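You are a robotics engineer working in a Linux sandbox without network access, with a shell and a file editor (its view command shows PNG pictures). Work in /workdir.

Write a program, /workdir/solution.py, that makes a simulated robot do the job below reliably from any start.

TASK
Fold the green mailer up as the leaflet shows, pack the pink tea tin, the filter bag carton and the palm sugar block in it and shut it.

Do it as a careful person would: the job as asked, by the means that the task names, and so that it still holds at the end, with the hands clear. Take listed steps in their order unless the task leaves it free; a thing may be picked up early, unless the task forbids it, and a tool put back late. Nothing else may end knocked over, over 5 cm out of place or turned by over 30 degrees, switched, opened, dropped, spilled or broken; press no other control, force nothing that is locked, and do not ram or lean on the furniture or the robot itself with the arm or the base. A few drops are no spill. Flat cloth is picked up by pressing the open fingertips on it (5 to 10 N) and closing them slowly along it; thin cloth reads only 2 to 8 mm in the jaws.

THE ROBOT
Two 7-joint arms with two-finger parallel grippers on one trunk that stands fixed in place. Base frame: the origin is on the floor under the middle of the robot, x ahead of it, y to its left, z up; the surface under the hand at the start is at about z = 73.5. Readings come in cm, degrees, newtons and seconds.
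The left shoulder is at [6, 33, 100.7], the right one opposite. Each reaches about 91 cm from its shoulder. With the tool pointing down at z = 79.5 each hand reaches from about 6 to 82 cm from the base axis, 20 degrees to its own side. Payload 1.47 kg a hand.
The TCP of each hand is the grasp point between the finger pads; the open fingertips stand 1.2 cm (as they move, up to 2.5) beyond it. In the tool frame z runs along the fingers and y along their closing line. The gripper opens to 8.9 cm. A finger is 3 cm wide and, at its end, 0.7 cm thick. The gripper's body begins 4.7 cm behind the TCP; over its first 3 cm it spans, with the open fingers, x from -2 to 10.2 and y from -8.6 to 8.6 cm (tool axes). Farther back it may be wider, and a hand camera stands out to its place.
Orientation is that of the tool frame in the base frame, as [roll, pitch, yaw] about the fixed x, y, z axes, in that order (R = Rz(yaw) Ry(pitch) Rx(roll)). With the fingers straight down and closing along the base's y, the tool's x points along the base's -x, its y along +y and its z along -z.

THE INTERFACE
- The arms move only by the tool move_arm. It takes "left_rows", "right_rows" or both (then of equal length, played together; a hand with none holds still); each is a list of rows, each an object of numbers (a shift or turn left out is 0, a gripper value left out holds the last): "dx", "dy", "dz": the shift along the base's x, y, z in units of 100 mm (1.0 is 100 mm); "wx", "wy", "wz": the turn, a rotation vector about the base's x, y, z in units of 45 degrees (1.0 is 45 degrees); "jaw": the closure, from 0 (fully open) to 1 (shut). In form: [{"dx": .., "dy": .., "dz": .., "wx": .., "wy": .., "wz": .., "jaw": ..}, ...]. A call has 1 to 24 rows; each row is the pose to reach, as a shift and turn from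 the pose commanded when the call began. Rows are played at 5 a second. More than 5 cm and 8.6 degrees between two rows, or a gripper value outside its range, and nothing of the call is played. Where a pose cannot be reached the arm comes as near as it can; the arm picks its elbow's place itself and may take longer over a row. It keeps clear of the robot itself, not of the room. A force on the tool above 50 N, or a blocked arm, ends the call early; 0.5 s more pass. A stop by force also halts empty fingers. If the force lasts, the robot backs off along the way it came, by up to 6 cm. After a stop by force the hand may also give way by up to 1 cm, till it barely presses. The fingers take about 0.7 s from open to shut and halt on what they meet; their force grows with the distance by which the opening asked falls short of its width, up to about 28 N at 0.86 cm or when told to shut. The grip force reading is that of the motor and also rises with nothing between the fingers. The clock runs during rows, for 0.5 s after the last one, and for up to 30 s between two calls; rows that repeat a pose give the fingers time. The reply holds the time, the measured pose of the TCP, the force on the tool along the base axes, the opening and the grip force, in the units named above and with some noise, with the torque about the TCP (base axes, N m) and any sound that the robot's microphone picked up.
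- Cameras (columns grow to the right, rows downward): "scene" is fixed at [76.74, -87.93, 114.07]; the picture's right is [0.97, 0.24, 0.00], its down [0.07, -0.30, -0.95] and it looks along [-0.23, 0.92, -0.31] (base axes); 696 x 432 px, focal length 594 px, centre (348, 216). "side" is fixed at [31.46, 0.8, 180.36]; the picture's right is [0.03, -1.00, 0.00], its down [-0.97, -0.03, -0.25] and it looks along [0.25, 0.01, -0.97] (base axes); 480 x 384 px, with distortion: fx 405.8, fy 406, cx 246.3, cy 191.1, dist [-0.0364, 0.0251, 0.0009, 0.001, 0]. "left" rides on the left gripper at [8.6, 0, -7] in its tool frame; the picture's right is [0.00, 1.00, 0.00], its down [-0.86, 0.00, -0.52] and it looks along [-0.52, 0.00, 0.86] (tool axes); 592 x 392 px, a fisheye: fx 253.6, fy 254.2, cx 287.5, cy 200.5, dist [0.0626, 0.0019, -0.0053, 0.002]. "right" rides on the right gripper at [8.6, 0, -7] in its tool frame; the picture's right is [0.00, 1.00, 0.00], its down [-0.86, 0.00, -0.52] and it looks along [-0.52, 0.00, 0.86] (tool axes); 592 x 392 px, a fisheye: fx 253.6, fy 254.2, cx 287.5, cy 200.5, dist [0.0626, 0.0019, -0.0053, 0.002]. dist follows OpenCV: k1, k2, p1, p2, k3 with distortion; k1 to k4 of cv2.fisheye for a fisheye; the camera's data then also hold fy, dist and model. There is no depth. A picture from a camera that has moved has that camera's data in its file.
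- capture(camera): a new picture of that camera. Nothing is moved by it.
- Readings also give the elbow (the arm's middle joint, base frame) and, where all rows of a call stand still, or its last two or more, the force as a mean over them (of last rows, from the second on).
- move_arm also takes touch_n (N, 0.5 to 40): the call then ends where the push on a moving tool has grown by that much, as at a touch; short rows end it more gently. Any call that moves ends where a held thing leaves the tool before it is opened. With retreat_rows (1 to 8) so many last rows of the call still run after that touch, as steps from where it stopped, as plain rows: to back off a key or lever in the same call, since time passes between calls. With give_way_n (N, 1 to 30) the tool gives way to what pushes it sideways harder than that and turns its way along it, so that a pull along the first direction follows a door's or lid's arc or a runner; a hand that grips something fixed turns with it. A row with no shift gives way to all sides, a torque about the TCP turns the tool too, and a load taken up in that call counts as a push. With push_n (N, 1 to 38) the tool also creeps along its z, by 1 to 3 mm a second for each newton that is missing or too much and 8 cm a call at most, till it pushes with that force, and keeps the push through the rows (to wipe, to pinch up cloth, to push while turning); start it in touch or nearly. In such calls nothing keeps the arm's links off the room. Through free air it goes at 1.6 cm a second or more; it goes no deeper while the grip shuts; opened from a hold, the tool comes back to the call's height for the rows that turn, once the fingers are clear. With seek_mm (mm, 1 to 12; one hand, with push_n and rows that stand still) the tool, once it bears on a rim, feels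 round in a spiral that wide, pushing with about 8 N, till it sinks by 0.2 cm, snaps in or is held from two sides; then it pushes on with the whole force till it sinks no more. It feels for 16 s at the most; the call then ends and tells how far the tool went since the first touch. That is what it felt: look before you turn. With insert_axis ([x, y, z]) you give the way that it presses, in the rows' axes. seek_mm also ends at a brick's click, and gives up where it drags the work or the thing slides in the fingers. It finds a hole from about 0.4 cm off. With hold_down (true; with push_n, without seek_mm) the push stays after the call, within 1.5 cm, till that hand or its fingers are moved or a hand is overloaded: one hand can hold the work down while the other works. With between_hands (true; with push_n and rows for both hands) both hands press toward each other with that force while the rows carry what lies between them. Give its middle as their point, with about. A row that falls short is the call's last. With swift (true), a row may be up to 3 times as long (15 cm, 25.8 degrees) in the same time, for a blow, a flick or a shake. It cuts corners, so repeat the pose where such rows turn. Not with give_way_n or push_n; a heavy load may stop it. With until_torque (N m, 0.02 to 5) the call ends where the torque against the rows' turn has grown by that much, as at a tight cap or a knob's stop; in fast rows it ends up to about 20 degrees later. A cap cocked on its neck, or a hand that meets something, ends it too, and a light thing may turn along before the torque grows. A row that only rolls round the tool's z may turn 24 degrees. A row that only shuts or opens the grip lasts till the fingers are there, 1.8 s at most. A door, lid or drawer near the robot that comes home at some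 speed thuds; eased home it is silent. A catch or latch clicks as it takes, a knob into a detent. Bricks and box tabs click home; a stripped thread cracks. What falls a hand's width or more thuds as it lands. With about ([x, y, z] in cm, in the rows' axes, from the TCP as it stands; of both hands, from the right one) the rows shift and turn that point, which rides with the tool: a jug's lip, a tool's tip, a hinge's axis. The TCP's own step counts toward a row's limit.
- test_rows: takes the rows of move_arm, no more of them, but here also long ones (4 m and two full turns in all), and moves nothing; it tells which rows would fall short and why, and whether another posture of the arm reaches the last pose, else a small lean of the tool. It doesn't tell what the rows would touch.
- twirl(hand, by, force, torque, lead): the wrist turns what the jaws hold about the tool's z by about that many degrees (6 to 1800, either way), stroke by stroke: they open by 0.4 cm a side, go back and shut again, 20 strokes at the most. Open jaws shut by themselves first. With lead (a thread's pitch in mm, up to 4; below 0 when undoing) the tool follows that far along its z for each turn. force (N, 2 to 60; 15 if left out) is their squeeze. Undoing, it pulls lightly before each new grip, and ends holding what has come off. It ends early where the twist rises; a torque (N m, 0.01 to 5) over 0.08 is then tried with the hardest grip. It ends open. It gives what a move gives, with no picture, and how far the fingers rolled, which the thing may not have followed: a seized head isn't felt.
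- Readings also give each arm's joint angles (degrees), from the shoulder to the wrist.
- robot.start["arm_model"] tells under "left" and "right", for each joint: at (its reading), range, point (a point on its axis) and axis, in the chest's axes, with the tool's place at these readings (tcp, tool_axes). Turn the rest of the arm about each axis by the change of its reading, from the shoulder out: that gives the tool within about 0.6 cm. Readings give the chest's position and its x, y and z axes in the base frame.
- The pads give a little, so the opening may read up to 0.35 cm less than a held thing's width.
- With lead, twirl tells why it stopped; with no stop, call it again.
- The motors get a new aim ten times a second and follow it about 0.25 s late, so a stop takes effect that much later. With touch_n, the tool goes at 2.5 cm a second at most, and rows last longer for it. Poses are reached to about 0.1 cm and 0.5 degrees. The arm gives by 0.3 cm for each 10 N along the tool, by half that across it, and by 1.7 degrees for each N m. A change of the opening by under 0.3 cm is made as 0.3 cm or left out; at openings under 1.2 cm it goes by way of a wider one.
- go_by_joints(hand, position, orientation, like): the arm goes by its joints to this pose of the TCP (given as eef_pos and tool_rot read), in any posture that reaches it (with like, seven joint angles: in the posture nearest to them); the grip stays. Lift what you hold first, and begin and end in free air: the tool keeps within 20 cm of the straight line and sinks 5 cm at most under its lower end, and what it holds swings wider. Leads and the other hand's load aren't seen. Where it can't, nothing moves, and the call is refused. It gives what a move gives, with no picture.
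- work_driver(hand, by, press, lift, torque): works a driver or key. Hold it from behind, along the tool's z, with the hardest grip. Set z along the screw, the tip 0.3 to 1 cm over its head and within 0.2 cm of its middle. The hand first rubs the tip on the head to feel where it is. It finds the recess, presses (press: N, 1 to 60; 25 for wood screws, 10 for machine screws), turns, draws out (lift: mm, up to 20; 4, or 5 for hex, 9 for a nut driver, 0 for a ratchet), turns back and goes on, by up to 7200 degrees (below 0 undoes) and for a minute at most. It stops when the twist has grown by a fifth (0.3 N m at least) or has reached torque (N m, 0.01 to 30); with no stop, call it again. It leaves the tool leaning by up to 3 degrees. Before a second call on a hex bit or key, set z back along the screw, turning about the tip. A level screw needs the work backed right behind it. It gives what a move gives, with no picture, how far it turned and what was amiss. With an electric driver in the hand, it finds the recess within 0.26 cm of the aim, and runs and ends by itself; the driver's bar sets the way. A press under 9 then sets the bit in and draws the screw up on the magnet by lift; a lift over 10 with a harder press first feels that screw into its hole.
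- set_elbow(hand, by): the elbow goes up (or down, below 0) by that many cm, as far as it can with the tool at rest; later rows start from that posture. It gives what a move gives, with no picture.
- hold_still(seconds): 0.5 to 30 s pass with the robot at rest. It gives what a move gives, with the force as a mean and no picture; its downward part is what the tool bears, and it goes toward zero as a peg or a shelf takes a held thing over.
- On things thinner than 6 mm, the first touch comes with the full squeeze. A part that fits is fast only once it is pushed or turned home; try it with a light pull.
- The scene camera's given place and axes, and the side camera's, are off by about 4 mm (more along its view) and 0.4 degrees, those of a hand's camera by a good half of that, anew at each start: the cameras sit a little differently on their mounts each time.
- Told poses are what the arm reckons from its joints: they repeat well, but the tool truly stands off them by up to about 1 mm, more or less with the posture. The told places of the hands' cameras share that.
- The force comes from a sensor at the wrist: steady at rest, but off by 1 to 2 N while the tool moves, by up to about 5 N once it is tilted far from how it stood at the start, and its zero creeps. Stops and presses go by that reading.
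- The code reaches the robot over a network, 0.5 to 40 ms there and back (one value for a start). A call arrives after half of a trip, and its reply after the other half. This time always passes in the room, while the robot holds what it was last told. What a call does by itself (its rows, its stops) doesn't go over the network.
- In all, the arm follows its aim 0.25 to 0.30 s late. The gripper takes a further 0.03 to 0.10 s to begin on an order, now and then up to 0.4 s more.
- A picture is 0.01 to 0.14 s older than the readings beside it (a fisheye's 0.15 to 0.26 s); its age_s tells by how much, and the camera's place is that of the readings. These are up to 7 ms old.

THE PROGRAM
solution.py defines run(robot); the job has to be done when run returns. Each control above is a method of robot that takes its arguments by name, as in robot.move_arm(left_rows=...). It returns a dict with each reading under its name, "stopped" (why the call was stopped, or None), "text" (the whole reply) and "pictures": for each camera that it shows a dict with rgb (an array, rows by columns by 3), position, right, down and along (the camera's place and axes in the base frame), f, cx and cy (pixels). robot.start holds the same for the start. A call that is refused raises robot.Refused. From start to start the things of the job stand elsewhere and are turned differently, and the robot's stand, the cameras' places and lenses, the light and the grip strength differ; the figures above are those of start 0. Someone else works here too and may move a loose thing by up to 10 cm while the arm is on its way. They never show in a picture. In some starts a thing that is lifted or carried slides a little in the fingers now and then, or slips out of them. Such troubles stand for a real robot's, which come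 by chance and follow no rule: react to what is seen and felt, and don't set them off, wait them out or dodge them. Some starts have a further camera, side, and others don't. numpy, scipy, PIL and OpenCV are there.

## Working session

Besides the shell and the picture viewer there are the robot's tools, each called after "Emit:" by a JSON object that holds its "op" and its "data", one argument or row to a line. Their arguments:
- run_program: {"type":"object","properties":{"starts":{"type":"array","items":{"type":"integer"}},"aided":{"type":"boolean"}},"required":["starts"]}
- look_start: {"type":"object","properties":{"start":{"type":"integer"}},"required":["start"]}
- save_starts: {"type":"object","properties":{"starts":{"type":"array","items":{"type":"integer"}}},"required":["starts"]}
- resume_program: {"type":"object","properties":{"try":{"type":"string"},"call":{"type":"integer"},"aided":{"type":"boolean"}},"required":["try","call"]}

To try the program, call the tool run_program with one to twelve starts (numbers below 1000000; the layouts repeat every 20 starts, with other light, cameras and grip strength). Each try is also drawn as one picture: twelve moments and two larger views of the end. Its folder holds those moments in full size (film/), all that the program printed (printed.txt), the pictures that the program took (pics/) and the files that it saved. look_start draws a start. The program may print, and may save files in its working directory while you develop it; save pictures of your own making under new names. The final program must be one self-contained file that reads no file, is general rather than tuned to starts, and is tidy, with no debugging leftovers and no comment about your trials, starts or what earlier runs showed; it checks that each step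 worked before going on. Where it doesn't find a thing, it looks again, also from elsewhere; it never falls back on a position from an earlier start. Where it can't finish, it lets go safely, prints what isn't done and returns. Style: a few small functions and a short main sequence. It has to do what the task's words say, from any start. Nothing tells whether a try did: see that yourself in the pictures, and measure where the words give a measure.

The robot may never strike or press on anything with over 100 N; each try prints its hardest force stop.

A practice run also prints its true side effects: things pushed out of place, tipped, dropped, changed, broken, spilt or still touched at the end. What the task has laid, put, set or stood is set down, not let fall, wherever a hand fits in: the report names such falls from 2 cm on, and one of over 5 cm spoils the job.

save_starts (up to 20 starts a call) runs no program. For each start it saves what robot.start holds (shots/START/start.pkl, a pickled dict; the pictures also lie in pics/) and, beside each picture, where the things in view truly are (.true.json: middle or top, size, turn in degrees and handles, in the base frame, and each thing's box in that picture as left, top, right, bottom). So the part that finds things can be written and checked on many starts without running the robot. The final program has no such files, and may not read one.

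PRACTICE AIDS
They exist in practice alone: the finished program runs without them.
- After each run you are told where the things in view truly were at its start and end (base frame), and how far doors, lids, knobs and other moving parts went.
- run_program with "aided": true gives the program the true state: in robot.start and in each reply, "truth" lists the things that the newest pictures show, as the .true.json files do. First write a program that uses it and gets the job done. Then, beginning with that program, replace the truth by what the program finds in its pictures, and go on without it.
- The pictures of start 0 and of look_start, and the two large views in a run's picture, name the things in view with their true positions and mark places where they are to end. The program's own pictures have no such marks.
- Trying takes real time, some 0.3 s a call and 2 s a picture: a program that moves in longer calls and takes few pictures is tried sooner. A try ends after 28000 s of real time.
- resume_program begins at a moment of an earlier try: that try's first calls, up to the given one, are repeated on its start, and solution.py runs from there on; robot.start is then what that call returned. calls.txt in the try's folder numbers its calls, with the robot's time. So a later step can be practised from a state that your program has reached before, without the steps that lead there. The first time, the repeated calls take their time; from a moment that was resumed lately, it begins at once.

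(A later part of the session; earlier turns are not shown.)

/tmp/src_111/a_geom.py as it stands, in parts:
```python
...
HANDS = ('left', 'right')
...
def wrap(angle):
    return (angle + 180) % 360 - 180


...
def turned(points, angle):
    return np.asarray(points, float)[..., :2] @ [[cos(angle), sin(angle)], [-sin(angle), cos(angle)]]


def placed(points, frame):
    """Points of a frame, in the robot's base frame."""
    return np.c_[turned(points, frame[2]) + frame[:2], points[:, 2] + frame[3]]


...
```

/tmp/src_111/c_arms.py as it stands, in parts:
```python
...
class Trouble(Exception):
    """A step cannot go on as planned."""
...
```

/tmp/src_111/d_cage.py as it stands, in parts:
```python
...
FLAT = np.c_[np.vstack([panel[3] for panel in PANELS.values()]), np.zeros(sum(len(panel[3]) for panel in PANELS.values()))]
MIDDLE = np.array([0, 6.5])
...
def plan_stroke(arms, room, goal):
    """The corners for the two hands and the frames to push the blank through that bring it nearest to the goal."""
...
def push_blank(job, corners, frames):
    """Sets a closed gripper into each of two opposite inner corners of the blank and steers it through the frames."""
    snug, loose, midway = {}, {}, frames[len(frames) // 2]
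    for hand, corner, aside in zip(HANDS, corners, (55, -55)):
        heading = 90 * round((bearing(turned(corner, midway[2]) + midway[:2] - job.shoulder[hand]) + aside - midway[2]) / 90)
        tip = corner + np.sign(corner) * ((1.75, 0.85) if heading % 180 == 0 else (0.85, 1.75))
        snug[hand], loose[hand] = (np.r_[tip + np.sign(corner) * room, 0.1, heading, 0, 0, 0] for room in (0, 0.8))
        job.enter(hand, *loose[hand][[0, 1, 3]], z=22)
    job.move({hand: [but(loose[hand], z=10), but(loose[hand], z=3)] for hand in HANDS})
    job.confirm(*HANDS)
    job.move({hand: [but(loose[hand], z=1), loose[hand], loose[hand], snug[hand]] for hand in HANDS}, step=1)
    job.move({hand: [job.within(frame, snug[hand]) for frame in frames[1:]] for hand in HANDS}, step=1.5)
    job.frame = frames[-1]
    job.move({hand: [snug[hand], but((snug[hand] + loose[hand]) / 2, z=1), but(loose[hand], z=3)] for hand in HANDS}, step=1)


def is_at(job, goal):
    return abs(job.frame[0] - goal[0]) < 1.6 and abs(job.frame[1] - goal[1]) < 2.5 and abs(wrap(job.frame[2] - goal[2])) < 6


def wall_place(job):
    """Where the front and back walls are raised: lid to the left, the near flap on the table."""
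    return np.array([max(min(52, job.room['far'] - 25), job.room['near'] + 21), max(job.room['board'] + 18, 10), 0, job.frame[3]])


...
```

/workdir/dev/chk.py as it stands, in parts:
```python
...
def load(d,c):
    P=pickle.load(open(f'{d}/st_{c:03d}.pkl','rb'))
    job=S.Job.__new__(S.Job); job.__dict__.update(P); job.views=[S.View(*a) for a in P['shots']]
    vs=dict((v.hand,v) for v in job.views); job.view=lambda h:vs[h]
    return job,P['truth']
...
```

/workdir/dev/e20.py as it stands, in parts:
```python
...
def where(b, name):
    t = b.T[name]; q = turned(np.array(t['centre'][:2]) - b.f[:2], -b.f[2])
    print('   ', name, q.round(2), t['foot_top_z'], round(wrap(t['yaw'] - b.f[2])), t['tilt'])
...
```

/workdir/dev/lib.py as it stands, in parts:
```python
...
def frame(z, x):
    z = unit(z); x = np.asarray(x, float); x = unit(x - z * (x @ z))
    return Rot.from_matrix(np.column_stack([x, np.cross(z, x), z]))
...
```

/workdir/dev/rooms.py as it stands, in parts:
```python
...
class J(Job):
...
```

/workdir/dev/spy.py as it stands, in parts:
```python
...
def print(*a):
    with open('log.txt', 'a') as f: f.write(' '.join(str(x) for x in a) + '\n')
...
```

```bash
cd /workdir && sed -i 's/room, 0.1, heading/room, -0.08, heading/' src/d_cage.py && cat > dev/p3.py <<'E'
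import pickle,sys,time
exec(open('/workdir/dev/rooms.py').read().split("if __name__")[0])
for f in sys.argv[2:]: exec(open(f).read())
rng=np.random.default_rng(0); res={}; t=time.time(); N=int(sys.argv[1]); worst=[]
for n in range(200,220):
    room,fr=pickle.load(open(f'/tmp/room_{n}.pkl','rb')); j=J(); j.room=room; ks=[]
    for i in range(N):
        while True:
            f=fr[0].copy()
            if i%3==1: f[:2]+=turned([rng.uniform(3,10),0],rng.uniform(0,360)); f[2]+=rng.uniform(-15,15)
            if i%3==2:
                mid=f[:2]+turned(MIDDLE,f[2])+rng.uniform(-4,4,2); f[2]=rng.uniform(-180,180); f[:2]=mid-turned(MIDDLE,f[2])
            p=placed(FLAT,f)
            if i%3==0 or (p[:,0].max()<room['far']+2 and (f[:2]+turned(MIDDLE,f[2]))[0]>room['near']+12 and p[:,1].min()>room['board']-6): break
        j.frame=f0=f; room['near']=room['near']+rng.choice([-.5,0,.5])*(i>0)*0
        for k in range(9):
            if is_at(j,wall_place(j)): break
            try: c,w=plan_stroke(j,room,wall_place(j))
            except Trouble: k=9; break
            j.frame=w[-1]+np.r_[rng.normal(0,.35,2),rng.normal(0,.8),0]
        ks.append(k)
        if k>=8: worst.append((n,i%3,f0[:3].round(),j.frame[:3].round()))
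    print(n,''.join(map(str,ks)),end=' | ')
print('\nfail',len(worst),[sum(w[1]==m for w in worst) for m in range(3)],'of',20*N,round(time.time()-t),'s')
for w in worst[:14]: print(*w)
E
python3 dev/p3.py 15
```

```text
200 112112112111112 | 201 221222222222222 | 202 222223221221222 | 203 112111110112111 | 204 222231233231232 | 205 222222222221223 | 206 199114119119113 | 207 222231331222232 | 208 102111111111113 | 209 323939323399329 | 210 341433494351393 | 211 943391399449499 | 212 112111112112111 | 213 222222223221222 | 214 112113111193192 | 215 333332333331332 | 216 112112113112112 | 217 339323322331332 | 218 229222229229221 | 219 232242234224221 | 
fail 24 [2, 9, 13] of 300 13 s
206 1 [67. 22.  4.] [67. 22.  4.]
206 2 [70. 19. 85.] [70. 19. 85.]
206 2 [  62.   31. -174.] [  62.   31. -174.]
206 2 [  56.   22. -135.] [ 55.  20. -36.]
209 0 [ 59.  21. -62.] [ 56.  16. -29.]
209 2 [ 56.  23. -56.] [ 54.  17. -26.]
209 1 [ 64.  29. -69.] [ 64.  29. -69.]
209 2 [  64.   32. -162.] [  64.   32. -162.]
209 2 [ 71.  27. 103.] [ 71.  27. 103.]
210 1 [  45.   37. -118.] [ 46.  23. -15.]
210 1 [  40.   42. -128.] [ 44.  23. -13.]
211 0 [ 61.  27. -99.] [ 56.  17. -33.]
211 1 [  64.   23. -114.] [  64.   23. -114.]
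211 1 [  62.   31. -114.] [  62.   31. -114.]
```

```bash
cd /workdir && cat > /tmp/newplan.py <<'E'
from scipy.ndimage import minimum_filter
CAGES = [np.array(pair)[::order] * [side, 1] for side in (-1, 1) for order in (-1, 1)
         for pair in ([(14.3, 5.9), (-14.3, -5.9)], [(8.2, 22.85), (-14.3, -5.9)])]
NEW_GRIP = 40


def step_costs(arms, room, frames):
    """What it costs to steer the blank through a grid of frames, for each pair of corners that the two hands can take.

    Crowding the board, the leaflet, the robot or the table's edge is dear. Crossed or overstretched arms are barred.
    """
    def spread(points):
        return np.array([turned(points, yaw) for yaw in frames[0, 0, :, 2]])
    low, high, middle = (frames[..., :2] + part for part in (spread(FLAT).min(1), spread(FLAT).max(1), spread(MIDDLE)))
    crowding = np.max([room['board'] + 2 - low[..., 1], high[..., 0] + 1.5 - room['far'], 19 - low[..., 0], room['near'] + 12 - middle[..., 0]], 0)
    costs = []
    for corners in CAGES:
        tips = np.array([frames[..., :2] + spread(corner + np.sign(corner) * 1.2) for corner in corners])
        left, right = (np.linspace(arms.shoulder[hand], tip, 10, dtype=np.float32) @ np.complex64([1, 1j]) for hand, tip in zip(HANDS, tips))
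        reach, apart = np.abs([left[-1] - left[0], right[-1] - right[0]]), np.min([np.abs(point - right).min(0) for point in left], 0)
        cost = 1 + 10 * crowding.clip(0) ** 2 + (reach.max(0) - 67).clip(0) + (room['near'] + 1 - tips[..., 0].min(0)).clip(0)
        costs.append(np.where((reach.min(0) > 24) & (reach.max(0) < 70) & (apart > 18), cost, np.inf))
    return np.array(costs, np.float32)


def plan_stroke(arms, room, goal):
    """The corners for the two hands and the frames of the first stroke on the cheapest way of the blank to the goal."""
    cell, at = np.array([1.5, 1.5, 4]), np.array([16, 16, 47])
    frames = arms.frame[:3] + (np.moveaxis(np.indices(2 * at + 1), 0, -1) - at) * cell
    miss = wrap(frames - goal[:3]) / cell
    costs = step_costs(arms, room, frames) + np.float32(np.linalg.norm(miss, axis=-1) / 50)
    to_go = np.where(np.abs(miss).max(-1) <= 0.5, costs, np.inf)
    for _ in range(120):
        to_go = np.minimum(to_go, costs + np.minimum(minimum_filter(to_go, (1, 3, 3, 3)), to_go.min(0) + NEW_GRIP))
    cage, way = to_go[:, at[0], at[1], at[2]].argmin(), []
    to_go, around = np.pad(to_go[cage], (0, 1), constant_values=np.inf), np.array(list(np.ndindex(3, 3, 3))) - 1
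    if np.isinf(to_go[tuple(at)]):
        raise Trouble('the hands cannot reach two corners of the blank')
    while not way or to_go[tuple(at)] < to_go[way[-1]]:
        way.append(tuple(at))
        at = min(at + around, key=lambda near: to_go[tuple(near)])
    stroke = [frames[spot] - miss[spot] * cell * (np.abs(miss[spot]).max() <= 0.5) for spot in way]
    return CAGES[cage], [np.r_[frame, arms.frame[3]] for frame in stroke if abs(frame[2] - arms.frame[2]) < 100]
E
cat > dev/p4.py <<'E'
import pickle,sys,time
exec(open('/workdir/dev/rooms.py').read().split("if __name__")[0])
for f in sys.argv[2:]: exec(open(f).read())
for n in eval(sys.argv[1]):
    room,fr=pickle.load(open(f'/tmp/room_{n}.pkl','rb')); j=J(); j.room=room; j.frame=fr[0]; o=f'{n} {fr[0][:3].round()}'
    for k in range(6):
        if is_at(j,wall_place(j)): break
        t=time.time()
        try: c,w=plan_stroke(j,room,wall_place(j))
        except Trouble: o+=' none'; break
        P=[placed(FLAT,f) for f in w[3:]] or [placed(FLAT,w[-1])]
        o+=f" | {c[0].round()} n{len(w)} {w[-1][:3].round()} b{min(p[:,1].min() for p in P)-room['board']:.1f} f{room['far']-max(p[:,0].max() for p in P):.1f} o{min((f[:2]+turned(c,f[2]))[:,0].min() for f in w)-room['near']:.0f}"
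        j.frame=w[-1]
    print(o.replace('. ',' ').replace('.]',']').replace('  ',' '),f'{time.time()-t:.1f}s',flush=True)
E
python3 dev/p4.py "range(200,220)" /tmp/newplan.py
```

```text
200 [50 0 23] | [14 6] n8 [52 10 0] b8.4 f4.3 o6 1.7s
201 [ 44  12 -126] | [-14  6] n25 [ 48 11 -30] b2.2 f1.6 o3 | [ 8 23] n8 [48 10 0] b5.8 f2.2 o6 1.6s
202 [ 49 17 -83] | [-14  6] n20 [50 8 -7] b2.2 f2.0 o5 | [14 6] n3 [53 10 -0] b7.3 f8.1 o3 1.5s
203 [ 40 11 -47] | [-14  6] n13 [46 10 0] b12.1 f1.9 o9 1.6s
204 [ 42  25 -121] | [-14  6] n25 [ 51 14 -25] b2.0 f1.7 o3 | [ 8 23] n7 [51 14 0] b4.4 f1.5 o9 1.5s
205 [ 47  9 -111] | [-14  6] n29 [ 52  9 -15] b2.3 f3.6 o4 | [ 8 23] n5 [54 10 0] b9.7 f10.9 o4 1.5s
206 [64 14 10] | [ 8 23] n4 [63 18 0] b5.8 f10.6 o6 1.5s
207 [ 44  20 -127] | [-14  6] n25 [ 52 11 -31] b2.1 f1.5 o3 | [-14  6] n8 [49 9 -3] b4.6 f6.4 o7 | [14 6] n3 [52 10 0] b7.8 f6.6 o6 1.4s
208 [57 7 6] | [ 8 23] n4 [53 10 0] b16.3 f7.1 o7 1.4s
209 [ 59 21 -62] | [-14  6] n11 [ 56 12 -22] b2.2 f8.5 o2 | [ 8 23] n6 [63 11 0] b3.4 f8.1 o-2 1.5s
210 [ 45  34 -133] | [-14 -6] n16 [ 40 28 -73] b2.3 f1.9 o8 | [-14  6] n16 [ 45 19 -13] b2.0 f1.5 o10 | [ 8 23] n4 [49 21 0] b5.8 f2.6 o8 1.5s
211 [ 61 27 -99] | [-14  6] n20 [ 55 13 -23] b1.9 f3.4 o1 | [ 8 23] n7 [64 14 0] b2.1 f11.1 o-3 1.5s
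212 [50 13 67] | [14 6] n18 [52 10 0] b2.0 f3.8 o15 1.6s
213 [ 46 15 -80] | [-14  6] n20 [49 7 -4] b2.1 f1.6 o8 | [14 6] n3 [52 10 0] b11.8 f5.6 o7 1.5s
214 [57 9 -4] | [ 8 23] n2 [58 10 0] b18.3 f11.1 o5 1.5s
215 [ 41  27 -155] | [-14 -6] n24 [ 44 21 -63] b2.0 f1.5 o8 | [-14  6] n14 [ 48 14 -11] b2.0 f1.5 o13 | [ 8 23] n4 [52 15 0] b5.8 f3.1 o10 1.7s
216 [50 13 1] | [14 6] n3 [53 12 0] b5.8 f11.1 o4 1.5s
217 [ 57  8 -132] | [-14  6] n26 [ 53  9 -36] b3.4 f1.6 o8 | [-14  6] n8 [50 8 -8] b10.8 f7.8 o5 | [14 6] n3 [53 10 0] b14.8 f8.1 o3 1.5s
218 [ 56 23 -58] | [-14  6] n13 [ 50 11 -10] b2.0 f6.4 o5 | [ 8 23] n4 [53 13 0] b5.8 f9.6 o3 1.6s
219 [ 42 22 -40] | [-14  6] n7 [ 46 21 -16] b2.1 f13.9 o6 | [ 8 23] n5 [52 22 0] b5.4 f8.6 o3 1.6s
```

```bash
cd /workdir && (OMP_NUM_THREADS=1 python3 dev/p3.py 9 /tmp/newplan.py > /tmp/p3.txt 2>&1 &); for n in 216 218; do echo $n; tail -52 runs/112_start$n/calls.txt | awk '{printf "%s:%s:%s ", $1,$2,substr($4,1,4)}'; echo; done
```

```text
216
390:691.7:move 391:693.5:move 392:695.0:go_b 393:697.0:go_b 394:697.1:capt 395:697.1:capt 396:699.8:move 397:699.8:capt 398:699.9:capt 399:701.7:move 400:702.9:move 401:702.9:capt 402:703.0:capt 403:708.4:move 404:710.8:move 405:712.4:move 406:714.4:move 407:717.7:move 408:718.7:move 409:720.5:move 410:722.5:go_b 411:724.7:go_b 412:724.8:capt 413:724.8:capt 414:728.1:go_b 415:730.2:go_b 416:730.3:capt 417:730.3:capt 418:733.7:move 419:733.7:capt 420:733.8:capt 421:735.6:move 422:736.8:move 423:736.8:capt 424:736.9:capt 425:743.2:move 426:745.6:move 427:748.0:move 428:749.8:move 429:752.2:move 430:757.7:hold 431:759.9:move 432:760.9:move 433:761.9:move 434:763.8:move 435:765.8:go_b 436:767.1:go_b 437:767.1:capt 438:767.2:capt 439:770.1:move 440:770.1:capt 441:772.3:move 
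218
386:666.9:capt 387:667.0:capt 388:669.7:move 389:671.4:move 390:672.8:go_b 391:674.1:go_b 392:674.2:capt 393:674.2:capt 394:676.8:move 395:676.8:capt 396:676.9:capt 397:678.7:move 398:679.9:move 399:679.9:capt 400:680.0:capt 401:685.3:move 402:687.3:move 403:688.4:move 404:690.1:move 405:691.1:move 406:692.9:move 407:694.4:go_b 408:696.0:go_b 409:696.0:capt 410:696.0:capt 411:698.5:go_b 412:700.5:go_b 413:700.5:capt 414:700.5:capt 415:704.0:move 416:704.0:capt 417:704.0:capt 418:705.8:move 419:706.9:move 420:707.0:capt 421:707.0:capt 422:712.4:move 423:714.8:move 424:716.5:move 425:718.6:move 426:721.0:move 427:726.5:hold 428:728.7:move 429:729.6:move 430:732.1:move 431:733.4:go_b 432:734.6:go_b 433:734.6:capt 434:734.6:capt 435:737.4:move 436:737.4:capt 437:739.2:move 
```

```bash
cd /workdir; cat /tmp/p3.txt | tail -30; echo ----; cat /tmp/newplan.py; echo ----; cat src/d_cage.py; wc -l src/*
```

```text
----
from scipy.ndimage import minimum_filter
CAGES = [np.array(pair)[::order] * [side, 1] for side in (-1, 1) for order in (-1, 1)
         for pair in ([(14.3, 5.9), (-14.3, -5.9)], [(8.2, 22.85), (-14.3, -5.9)])]
NEW_GRIP = 40


def step_costs(arms, room, frames):
    """What it costs to steer the blank through a grid of frames, for each pair of corners that the two hands can take.

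    Crowding the board, the leaflet, the robot or the table's edge is dear. Crossed or overstretched arms are barred.
    """
    def spread(points):
        return np.array([turned(points, yaw) for yaw in frames[0, 0, :, 2]])
    low, high, middle = (frames[..., :2] + part for part in (spread(FLAT).min(1), spread(FLAT).max(1), spread(MIDDLE)))
    crowding = np.max([room['board'] + 2 - low[..., 1], high[..., 0] + 1.5 - room['far'], 19 - low[..., 0], room['near'] + 12 - middle[..., 0]], 0)
    costs = []
    for corners in CAGES:
        tips = np.array([frames[..., :2] + spread(corner + np.sign(corner) * 1.2) for corner in corners])
        left, right = (np.linspace(arms.shoulder[hand], tip, 10, dtype=np.float32) @ np.complex64([1, 1j]) for hand, tip in zip(HANDS, tips))
        reach, apart = np.abs([left[-1] - left[0], right[-1] - right[0]]), np.min([np.abs(point - right).min(0) for point in left], 0)
        cost = 1 + 10 * crowding.clip(0) ** 2 + (reach.max(0) - 67).clip(0) + (room['near'] + 1 - tips[..., 0].min(0)).clip(0)
        costs.append(np.where((reach.min(0) > 24) & (reach.max(0) < 70) & (apart > 18), cost, np.inf))
    return np.array(costs, np.float32)


def plan_stroke(arms, room, goal):
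    """The corners for the two hands and the frames of the first stroke on the cheapest way of the blank to the goal."""
    cell, at = np.array([1.5, 1.5, 4]), np.array([16, 16, 47])
    frames = arms.frame[:3] + (np.moveaxis(np.indices(2 * at + 1), 0, -1) - at) * cell
    miss = wrap(frames - goal[:3]) / cell
    costs = step_costs(arms, room, frames) + np.float32(np.linalg.norm(miss, axis=-1) / 50)
    to_go = np.where(np.abs(miss).max(-1) <= 0.5, costs, np.inf)
    for _ in range(120):
        to_go = np.minimum(to_go, costs + np.minimum(minimum_filter(to_go, (1, 3, 3, 3)), to_go.min(0) + NEW_GRIP))
    cage, way = to_go[:, at[0], at[1], at[2]].argmin(), []
    to_go, around = np.pad(to_go[cage], (0, 1), constant_values=np.inf), np.array(list(np.ndindex(3, 3, 3))) - 1
    if np.isinf(to_go[tuple(at)]):
        raise Trouble('the hands cannot reach two corners of the blank')
    while not way or to_go[tuple(at)] < to_go[way[-1]]:
        way.append(tuple(at))
        at = min(at + around, key=lambda near: to_go[tuple(near)])
    stroke = [frames[spot] - miss[spot] * cell * (np.abs(miss[spot]).max() <= 0.5) for spot in way]
    return CAGES[cage], [np.r_[frame, arms.frame[3]] for frame in stroke if abs(frame[2] - arms.frame[2]) < 100]
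----
# ---------------------------------------------------------------- lining up the flat blank

FLAT = np.c_[np.vstack([panel[3] for panel in PANELS.values()]), np.zeros(sum(len(panel[3]) for panel in PANELS.values()))]
MIDDLE = np.array([0, 6.5])
CAGES = [np.array(pair) * [side, 1] for side in (-1, 1) for pair in ([(14.3, 5.9), (-14.3, -5.9)], [(8.2, 22.85), (-14.3, -5.9)])]


def clear_spot(room, middle, yaw, z):
    """The frame of the flat blank with its middle as near the given point as the board and the leaflet allow."""
    spread = turned(FLAT[:, :2] - MIDDLE, yaw)
    x = min(max(middle[0], 19 - spread[:, 0].min()), room['far'] - 1.5 - spread[:, 0].max())
    y = max(middle[1], room['board'] + 2 - spread[:, 1].min())
    return np.r_[[x, y] - turned(MIDDLE, yaw), yaw, z]


def can_cage(arms, corners, frame):
    """Whether the left and the right hand reach these corners without crossing."""
    tips = turned(corners + np.sign(corners) * 1.2, frame[2]) + frame[:2]
    lines = [np.linspace(arms.shoulder[hand], tip, 12) for hand, tip in zip(HANDS, tips)]
    return all(24 < np.linalg.norm(line[-1] - line[0]) < 69 for line in lines) and np.linalg.norm(lines[0][:, None] - lines[1], axis=2).min() > 18


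def plan_stroke(arms, room, goal):
    """The corners for the two hands and the frames to push the blank through that bring it nearest to the goal."""
    frame, plans = arms.frame, []
    start, end = (f[:2] + turned(MIDDLE, f[2]) for f in (frame, goal))
    turn = wrap(goal[2] - frame[2])
    shares = np.linspace(0, 1, int(abs(turn) / 4 + np.linalg.norm(end - start) / 2) + 2)
    for nearer in (0, 3, 6):
        spots = [clear_spot(room, start + (end - start) * k - [nearer * sin(180 * k), 0], frame[2] + turn * k, frame[3]) for k in shares]
        way = [spot for spot in [frame, np.r_[frame[0], spots[0][1:]], *spots] if abs(spot[2] - frame[2]) < 100]
        for corners in CAGES + [pair[::-1] for pair in CAGES]:
            frames = way[:([can_cage(arms, corners, spot) for spot in way] + [False]).index(False)]
            if len(frames) > 3:
                overhang = max(room['near'] + 1 - (turned(corners, f[2])[:, 0].min() + f[0]) for f in frames)
                left_over = abs(wrap(goal[2] - frames[-1][2])) + 2 * np.linalg.norm(goal[:2] - frames[-1][:2])
                plans.append((left_over + max(overhang, 0) + nearer / 10, corners, frames))
    if not plans:
        raise Trouble('the hands cannot reach two corners of the blank')
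    return min(plans, key=lambda plan: plan[0])[1:]


def overview(job, shift=0, unsure=()):
    """Parks the hands high on their own sides of the table, with the cameras looking inward, and finds the mailer."""
    job.rise(*HANDS)
    for hand, y, heading in zip(HANDS, (34, -20), (90, -90)):
        pose = to_frame(np.array([50 + abs(shift), y + shift, 0, heading, 0, 0, 0]), job.frame)
        job.enter(hand, *pose[[0, 1, 3]], z=38)
    job.locate(*HANDS, unsure=unsure, anywhere=True)


def survey(job):
    """Finds the blank, the table's edge, the leaflet and the board."""
    if not job.views:
        overview(job)
    job.room = map_table(job.views, job.state())
    if not job.room:
        raise Trouble('the order board is not seen')


def push_blank(job, corners, frames):
    """Sets a closed gripper into each of two opposite inner corners of the blank and steers it through the frames."""
    snug, loose, midway = {}, {}, frames[len(frames) // 2]
    for hand, corner, aside in zip(HANDS, corners, (55, -55)):
        heading = 90 * round((bearing(turned(corner, midway[2]) + midway[:2] - job.shoulder[hand]) + aside - midway[2]) / 90)
        tip = corner + np.sign(corner) * ((1.75, 0.85) if heading % 180 == 0 else (0.85, 1.75))
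        snug[hand], loose[hand] = (np.r_[tip + np.sign(corner) * room, -0.08, heading, 0, 0, 0] for room in (0, 0.8))
        job.enter(hand, *loose[hand][[0, 1, 3]], z=22)
    job.move({hand: [but(loose[hand], z=10), but(loose[hand], z=3)] for hand in HANDS})
    job.confirm(*HANDS)
    job.move({hand: [but(loose[hand], z=1), loose[hand], loose[hand], snug[hand]] for hand in HANDS}, step=1)
    job.move({hand: [job.within(frame, snug[hand]) for frame in frames[1:]] for hand in HANDS}, step=1.5)
    job.frame = frames[-1]
    job.move({hand: [snug[hand], but((snug[hand] + loose[hand]) / 2, z=1), but(loose[hand], z=3)] for hand in HANDS}, step=1)


def is_at(job, goal):
    return abs(job.frame[0] - goal[0]) < 1.6 and abs(job.frame[1] - goal[1]) < 2.5 and abs(wrap(job.frame[2] - goal[2])) < 6


def wall_place(job):
    """Where the front and back walls are raised: lid to the left, the near flap on the table."""
    return np.array([max(min(52, job.room['far'] - 25), job.room['near'] + 21), max(job.room['board'] + 18, 10), 0, job.frame[3]])


def line_up(job):
    for _ in range(8):
        if is_at(job, wall_place(job)):
            return
        push_blank(job, *plan_stroke(job, job.room, wall_place(job)))
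        overview(job)
    raise Trouble('the blank does not line up')


def calibrate(job):
    """Learns how each camera sits on its hand, from views of the flat blank with the hands turned three ways."""
    line_up(job)
    job.enter('left', -3, 22, 90)
    job.enter('right', -3, -14, -90)
    views, poses = [], {hand: job.aim(hand) for hand in HANDS}
    for turn in (-100, -50, 0, 40):
        job.move({hand: [but(poses[hand], dheading=turn * sign, z=22, gap=OPEN)] * 2 for hand, sign in zip(HANDS, (1, -1))})
        views += [job.view(hand) for hand in HANDS]
    seen, share = fit(views, 'card', mailer, job.state(), {'frame': np.array([1, 1, 3, 0]), **job.play})
    if share < 0.7:
        raise Trouble('the views of the blank do not agree')
    job.frame, job.mounts, job.play = seen['frame'], {hand: seen[hand] for hand in HANDS}, {}


  108 src/a_geom.py
  181 src/b_see.py
  265 src/c_arms.py
  109 src/d_cage.py
  265 src/e_walls.py
  223 src/f_pack.py
   80 src/g_lid.py
   44 src/h_main.py
 1275 total
```

```bash
cd /workdir; cat src/a_geom.py; cat src/c_arms.py
```

```text
"""Folds a die-cut mailer, packs three goods in it and shuts it, with two arms and their hand cameras.

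Lengths are in cm and angles in degrees. A frame is [x, y, yaw, z]. The mailer's frame lies under the middle of its
base, with u along the front wall and v toward the lid. A hand's pose is [u, v, z, heading, lean_u, lean_v, gap]:
the point between the fingertips, the side its camera is on, where the wrist leans to, and the opening of the jaws.
"""
import contextlib
import re

import cv2
import numpy as np
from scipy.spatial.transform import Rotation

HANDS = ('left', 'right')
TABLE = 73.5
OPEN = 8.9
CARD = 0.3
BOARD = 0.9
GOODS = {
    'palm sugar block': dict(size=(6, 4, 1.8), looks=dict(white=(5.25, 3.1, 0), wood=(6, 4, 1.8)),
                             across=1, slot=(-3.0, 0.3), home=((-5.7, -0.5), (-5.5, 1.2))),
    'pink tea tin': dict(size=(7.5, 5, 2), looks=dict(white=(6.55, 3.85, 0), pink=(7.4, 4.9, 2)),
                         across=0, slot=(1.25, 0.3), home=((0.9, 2.95), (2.5, 3.5))),
    'filter bag carton': dict(size=(7, 4.8, 1.8), looks=dict(white=(7, 4.75, 1.8), bright=(7, 4.8, 0)),
                              across=0, slot=(1.4, -2.3), home=((0.7, -3), (2.5, -1.5)))}


# ---------------------------------------------------------------- geometry

def sin(angle):
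    return np.sin(np.radians(angle))


def cos(angle):
    return np.cos(np.radians(angle))


def wrap(angle):
    return (angle + 180) % 360 - 180


def bearing(vector):
    return np.degrees(np.arctan2(vector[1], vector[0]))


def turned(points, angle):
    return np.asarray(points, float)[..., :2] @ [[cos(angle), sin(angle)], [-sin(angle), cos(angle)]]


def placed(points, frame):
    """Points of a frame, in the robot's base frame."""
    return np.c_[turned(points, frame[2]) + frame[:2], points[:, 2] + frame[3]]


def dense(corners, spacing=0.8):
    """Evenly spread points along a closed outline."""
    corners = np.array(corners, float)
    return np.vstack([np.linspace(a, b, int(np.linalg.norm(b - a) / spacing) + 1, endpoint=False)
                      for a, b in zip(corners, np.roll(corners, -1, 0))])


def outward(outline):
    """The outward normals of a closed outline, as long as the spacing of its points."""
    normal = turned(np.roll(outline, -1, 0) - np.roll(outline, 1, 0), 90) / 2
    return normal * np.sign((normal * outline).sum())


def die_cut():
    """The panels of the flat mailer, parents first: name -> (parent, point on its crease, way out, outline, its normals)."""
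    def both(half):
        return half + [(-u, v) for u, v in half[::-1]]
    panels = {
        'base': (None, (0, 0), 0, both([(9.3, -5.9), (9.3, 5.9)])),
        'front': ('base', (0, -5.9), -90, both([(0.6, -11.3), (1.3, -12.2), (9, -12.2), (9, -5.9)])),
        'back': ('base', (0, 5.9), 90, both([(9, 5.9), (9, 12.2)])),
        'lid': ('back', (0, 12.2), 90, both([(8.2, 12.2), (8.2, 23.67)])),
        'tuck': ('lid', (0, 23.67), 90, both([(7.7, 23.67), (7.7, 27.5), (7.1, 28.7), (6, 29.3)]))}
    ear = [(9, 6.1), (13.9, 6.1), (14.3, 6.6), (14.3, 10.4), (12, 11.75), (9, 12)]
    wing = [(8.2, 12.4), (9.5, 12.7), (11, 13.7), (12.5, 15.4), (13.6, 17.3), (13.6, 21), (8.2, 22.85)]
    for side, hand in zip((-1, 1), HANDS):
        for name, parent, outline in (
                ('front ear', 'front', [(u, -v) for u, v in ear]), ('back ear', 'back', ear), ('wing', 'lid', wing),
                ('outer', 'base', [(9.3, -5.9), (15.63, -5.9), (15.63, 5.9), (9.3, 5.9)]),
                ('top', f'{hand} outer', [(15.63, -5.5), (16.3, -5.5), (16.3, 5.5), (15.63, 5.5)]),
                ('inner', f'{hand} top', [(16.3, -5.5), (22.4, -5.2), (22.4, 5.2), (16.3, 5.5)])):
            panels[f'{hand} {name}'] = (parent, (side * outline[0][0], 0), 90 - 90 * side, np.array(outline) * [side, 1])
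    return {name: (*panel[:3], dense(panel[3]), outward(dense(panel[3]))) for name, panel in panels.items()}


PANELS = die_cut()
CURL = {'top': 0.8, 'inner': 1.5}


def mailer(state, eye):
    """The outline of each panel as the eye sees it, for a state that holds the frame and the folds. A loose side curls as a whole."""
    frame, angles = state['frame'], {None: 0}
    faces, poses = [], {None: (Rotation.from_euler('z', frame[2], degrees=True).as_matrix(), np.r_[frame[:2], frame[3] + CARD / 2])}
    for name, (parent, crease, out, outline, rim) in PANELS.items():
        axes, origin = poses[parent]
        angles[name] = state.get(name, CURL.get(name.split()[-1], 0) * angles[parent])
        fold = cv2.Rodrigues(np.array([sin(out), -cos(out), 0]) * np.radians(angles[name]))[0]
        axes, origin = poses[name] = axes @ fold, origin + axes @ (np.eye(3) - fold)[:, :2] @ crease
        sight = (eye - origin) @ axes
        edge_shown = np.tanh(((sight[:2] - outline) * rim).sum(1))
        faces.append(origin + np.c_[outline, -edge_shown * np.tanh(sight[2]) * CARD / 2] @ axes.T)
    return faces


# ---------------------------------------------------------------- moving

class Trouble(Exception):
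    """A step cannot go on as planned."""


def closure(gap):
    """The jaw value for an opening, from the gripper's linkage."""
    jaws = np.linspace(1, 0, 51)
    return float(np.interp(gap, 1.8 + 7.093 * np.cos(0.85 * jaws) - 8.408 * np.sin(0.85 * jaws), jaws)) if gap > 0 else 1.0


def tip_reach(gap):
    """How far the fingertips stand beyond the TCP."""
    angle = 0.85 * closure(gap)
    return 1.2 + 3.5465 * np.sin(angle) + 4.2039 * (np.cos(angle) - 1)


def leaning(lean):
    return Rotation.from_rotvec([-lean[1], lean[0], 0], degrees=True)


def tcp_of(pose):
    turn = leaning(pose[4:6]) * Rotation.from_euler('xz', [180, pose[3]], degrees=True)
    return pose[:3] - turn.apply([0, 0, tip_reach(pose[6])]), turn


def pose_of(tcp, turn, gap):
    up = -turn.apply([0, 0, 1])
    lean = turned([np.degrees(np.arccos(min(up[2], 1))), 0], bearing(up))
    return np.r_[tcp - up * tip_reach(gap), bearing((leaning(lean).inv() * turn).apply([1, 0, 0])), lean, gap]


def to_base(pose, frame):
    return np.r_[turned(pose[:2], frame[2]) + frame[:2], pose[2] + frame[3], pose[3] + frame[2], turned(pose[4:6], frame[2]), pose[6]]


def to_frame(pose, frame):
    return np.r_[turned(pose[:2] - frame[:2], -frame[2]), pose[2] - frame[3], pose[3] - frame[2], turned(pose[4:6], -frame[2]), pose[6]]


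def but(pose, **changes):
    """The pose with entries set (z=..) or shifted (dz=..)."""
    pose, names = np.array(pose, float), ['u', 'v', 'z', 'heading', 'lean_u', 'lean_v', 'gap']
    for name, value in changes.items():
        if name in names:
            pose[names.index(name)] = value
        else:
            pose[names.index(name[1:])] += value
    return pose


def swung(pose, turn, about):
    """The pose turned about a point by a rotation vector."""
    tcp, axes = tcp_of(np.array(pose, float))
    swing = Rotation.from_rotvec(turn, degrees=True)
    return pose_of(swing.apply(tcp - about) + about, swing * axes, pose[6])


def sided(hand, pose):
    """A pose written for the mailer's right side, on that hand's own side."""
    pose = np.array(pose, float)
    return pose if hand == 'right' else pose * [-1, 1, 1, -1, -1, 1, 1] + [0, 0, 0, 180, 0, 0, 0]


def other(hand):
    return HANDS[hand == 'left']


class Arms:
    """Moves the hands through poses that are given in the current frame."""

    def __init__(self, robot, frame):
        self.robot, self.frame, self.reply, self.heard = robot, frame, robot.start, ''
        self.shoulder = {hand: np.array(robot.start['chest position'][:2]) + [6, y] for hand, y in zip(HANDS, (33, -33))}
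        self.gap = {hand: self.reply[hand + '_opening'] for hand in HANDS}
        self.aims, self.gripped, self.greys, self.holder = {}, {}, {}, 'left'
        self.sync(*HANDS)

    def call(self, name, **arguments):
        try:
            self.reply = {**self.reply, 'stopped': None, **getattr(self.robot, name)(**arguments)}
        except self.robot.Refused as refusal:
            raise Trouble(f'the robot refused a call: {refusal}')
        self.heard += self.reply['text']
        return self.reply

    def sync(self, *hands):
        """Takes the measured poses as those that further moves start from."""
        for hand in hands:
            self.aims[hand] = self.measured(hand)

    def measured(self, hand):
        turn = Rotation.from_euler('xyz', self.reply[hand + '_tool_rot'], degrees=True)
        pose = pose_of(np.array(self.reply[hand + '_eef_pos']), turn, self.gap[hand])
        roll = self.reply[hand + '_joint angles'][6] * (1 if hand == 'left' else -1)
        near = bearing(pose[:2] - self.shoulder[hand]) + roll
        return but(pose, heading=near + wrap(pose[3] - near))

    def at(self, hand):
        return to_frame(self.measured(hand), self.frame)

    def aim(self, hand):
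        return to_frame(self.aims[hand], self.frame)

    def within(self, frame, pose):
        """A pose of another frame, in the current one."""
        return to_frame(to_base(pose, frame), self.frame)

    def force(self, hand):
        force = self.reply[hand + '_force']
        return np.r_[turned(force, -self.frame[2]), force[2]]

    def waypoints(self, hand, path):
        """The path in the base frame, turning the way round in which the wrist stays within its range."""
        points = [self.aims[hand]]
        for pose in path:
            pose = to_base(np.array(pose, float), self.frame)
            near = points[-1][3] if abs(wrap(pose[3] - points[-1][3])) < 25 else bearing(pose[:2] - self.shoulder[hand])
            points.append(but(pose, heading=near + wrap(pose[3] - near)))
        return points

    def rows(self, hand, poses):
        start, start_turn = tcp_of(self.aims[hand])
        rows = []
        for pose in poses:
            tcp, turn = tcp_of(pose)
            values = np.r_[(tcp - start) / 10, (turn * start_turn.inv()).as_rotvec(degrees=True) / 45]
            rows.append(dict(zip(('dx', 'dy', 'dz', 'wx', 'wy', 'wz'), values.tolist())))
            if pose[6] != self.gripped.get(hand):
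                rows[-1]['jaw'], self.gripped[hand] = closure(pose[6]), None
        self.aims[hand], self.gap[hand] = poses[-1], poses[-1][6]
        return rows

    def move(self, paths, step=4.0, turn=8.0, **options):
        """Plays a path for each given hand, in step. Returns False if a touch ends it; other stops are trouble."""
        points = {hand: self.waypoints(hand, path) for hand, path in paths.items()}
        poses = {hand: [] for hand in paths}
        for i in range(1, max(map(len, points.values()))):
            legs = {hand: (p[min(i, len(p)) - 1], p[min(i, len(p) - 1)]) for hand, p in points.items()}
            count = max(max(np.linalg.norm((b - a)[:3]) / step, np.linalg.norm((b - a)[3:6]) / turn, abs(b - a)[6] / 2.3, 1) for a, b in legs.values())
            for hand, (a, b) in legs.items():
                poses[hand].extend(np.linspace(a, b, int(np.ceil(count - 1e-6)) + 1)[1:])
        for first in range(0, len(poses[hand]), 24):
            reply = self.call('move_arm', **{hand + '_rows': self.rows(hand, poses[hand][first:first + 24]) for hand in paths}, **options)
            stop = reply['stopped'] or ''.join(re.findall('out of reach.*', reply['text']))
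            if stop:
                row = first + int((re.findall(r'row (\d+)', stop) + [1])[0]) - 1
                self.gap.update({hand: poses[hand][row][6] for hand in paths})
            if stop or 'push_n' in options:
                self.sync(*paths)
            if 'left the tool' in stop:
                return self.move({hand: [to_frame(pose, self.frame) for pose in poses[hand][row:]] for hand in paths}, step, turn, **options)
            if reply['stopped'] and 'touch_n' in options:
                return False
            if stop:
                raise Trouble(f'a move fell short: {stop}')
        return True

    def go(self, hand, *path, **options):
        return self.move({hand: path}, **options)

    def work(self, hand, *path, **options):
        """Plays a path that is written for the mailer's right side, on the hand's own side."""
        return self.go(hand, *[sided(hand, pose) for pose in path], **options)

    def wait(self, seconds):
        self.call('hold_still', seconds=seconds)

    def grip(self, hand):
        """Shuts the jaws with the arm at rest; returns the width of what they hold."""
        self.call('move_arm', **{hand + '_rows': [{'jaw': 1}] * 2})
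        self.gap[hand] = self.gripped[hand] = self.reply[hand + '_opening']
        self.aims[hand] = but(pose_of(*tcp_of(self.aims[hand]), self.gap[hand]), heading=self.aims[hand][3])
        return self.gap[hand]

    def reachable(self, hand, pose):
        """The pose, drawn toward the shoulder as far as the arm's length asks."""
        pose = to_base(np.array(pose, float), self.frame)
        wrist = pose[:2] + 27 * sin(pose[4:6]) - self.shoulder[hand]
        pose[:2] -= wrist * max(1 - np.sqrt(70 ** 2 - (pose[2] - self.frame[3]) ** 2) / np.linalg.norm(wrist), 0)
        return to_frame(pose, self.frame)

    def rise(self, *hands, z=28):
        """Lifts the hands, at first straight up."""
        self.sync(*hands)
        paths = {hand: [self.reachable(hand, but(self.at(hand), z=height)) for height in (max(self.at(hand)[2], 8), z)]
                 for hand in hands if self.at(hand)[2] < z - 1}
        if paths:
            self.move(paths)

    def enter(self, hand, u, v, heading, z=28):
        """Brings the raised hand upright over a place, with the arm in its plain elbow-up posture."""
        pose = to_base(self.reachable(hand, [u, v, z, heading, 0, 0, self.gap[hand]]), self.frame)
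        tcp, turn = tcp_of(pose)
        sign, out = -1 if hand == 'left' else 1, bearing(pose[:2] - self.shoulder[hand])
        self.call('go_by_joints', hand=hand, position=tcp.tolist(), orientation=turn.as_euler('xyz', degrees=True).tolist(),
                  like=[sign * out, 0, 0, 110, 0, 75, float(-sign * wrap(pose[3] - out))])
        self.sync(hand)

    def hold(self, hand, pose, force):
        """Presses down at a pose and keeps the press while the other hand works."""
        self.holder = hand
        self.go(hand, but(pose, dz=3), but(pose, dz=0.5))
        self.go(hand, *[self.aim(hand)] * 3, push_n=force, hold_down=True, insert_axis=[0, 0, -1])

    def unhold(self, hand):
        self.sync(hand)
        self.go(hand, but(self.at(hand), dz=2), step=1)

    def view(self, hand):
        picture = self.call('capture', camera=hand)['pictures'][hand]
        if hand not in self.greys:
            self.greys[hand] = table_colour(picture)
        (tcp, turn), gap = tcp_of(self.measured(hand)), self.reply[hand + '_opening']
        finger = np.array([(x, gap / 2 + y, tip_reach(gap) + z) for x in (-1.8, 1.8) for y, z in ((-0.2, 0.2), (0.9, 0.2), (-0.7, -6), (4.5, -6))])
        return View(hand, picture, self.greys[hand], [tcp + turn.apply(finger * [1, side, 1]) for side in (-1, 1)])


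class Job(Arms):
    """The arms, with what is known of the cameras, the table and the mailer."""

    def __init__(self, robot):
        super().__init__(robot, np.array([50, 15, 0, TABLE]))
        self.mounts = {hand: np.zeros(6) for hand in HANDS}
        self.play = {hand: np.full(6, 0.25) for hand in HANDS}
        self.folds, self.latched, self.seen, self.room = {}, {}, {}, {}
        self.views, self.unsure, self.carried = [], (), 0

    def state(self, **changes):
        return {**self.mounts, **self.folds, **self.latched, 'frame': self.frame, **changes}

    def guess_fold(self, name, state):
        self.folds[name] = max(range(0, 94, 3), key=lambda angle: coverage(self.views, {**state, name: angle}))

    def locate(self, *hands, unsure=(), anywhere=False, held=False):
        """Finds the mailer in new pictures and measures its folds; returns how far it was from where it was thought to be."""
        self.views = views = [self.view(hand) for hand in hands]
        for name in unsure:
            self.guess_fold(name, self.state())
        spread = {'frame': np.array([0.2, 0.2, 1, 0] if held else [1, 1, 3, 0]), **self.play,
                  **{name: 5 if 'ear' in name else 2 for name in self.folds if name not in self.latched}}
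        seen, share = fit(views, 'card', mailer, self.state(), spread)
        if not held:
            turn = 96 if self.folds else 176
            rough = rough_frame(views, self.state(), *((36, range(-turn, turn + 1, 8)) if anywhere else (12, range(-30, 31, 6))))
            rival, rival_share = fit(views, 'card', mailer, self.state(frame=rough), spread)
            if coverage(views, rival) > coverage(views, seen) + 0.02 * abs(coverage(views, seen)):
                seen, share = rival, rival_share
        for name in unsure:
            self.guess_fold(name, seen)
            seen, share = fit(views, 'card', mailer, self.state(frame=seen['frame']), {**spread, name: 6})
            self.folds[name] = seen[name]
        if share < 0.5:
            raise Trouble('the mailer is not seen')
        shift = seen['frame'] - self.frame
        self.frame, self.seen = np.r_[seen['frame'][:2], wrap(seen['frame'][2]), seen['frame'][3]], seen
        return np.linalg.norm(shift[:2]) + abs(wrap(shift[2])) / 4

    def confirm(self, *hands):
        """A last look before touching."""
        if self.locate(*hands) > 2:
            raise Trouble('the mailer has been moved')
```

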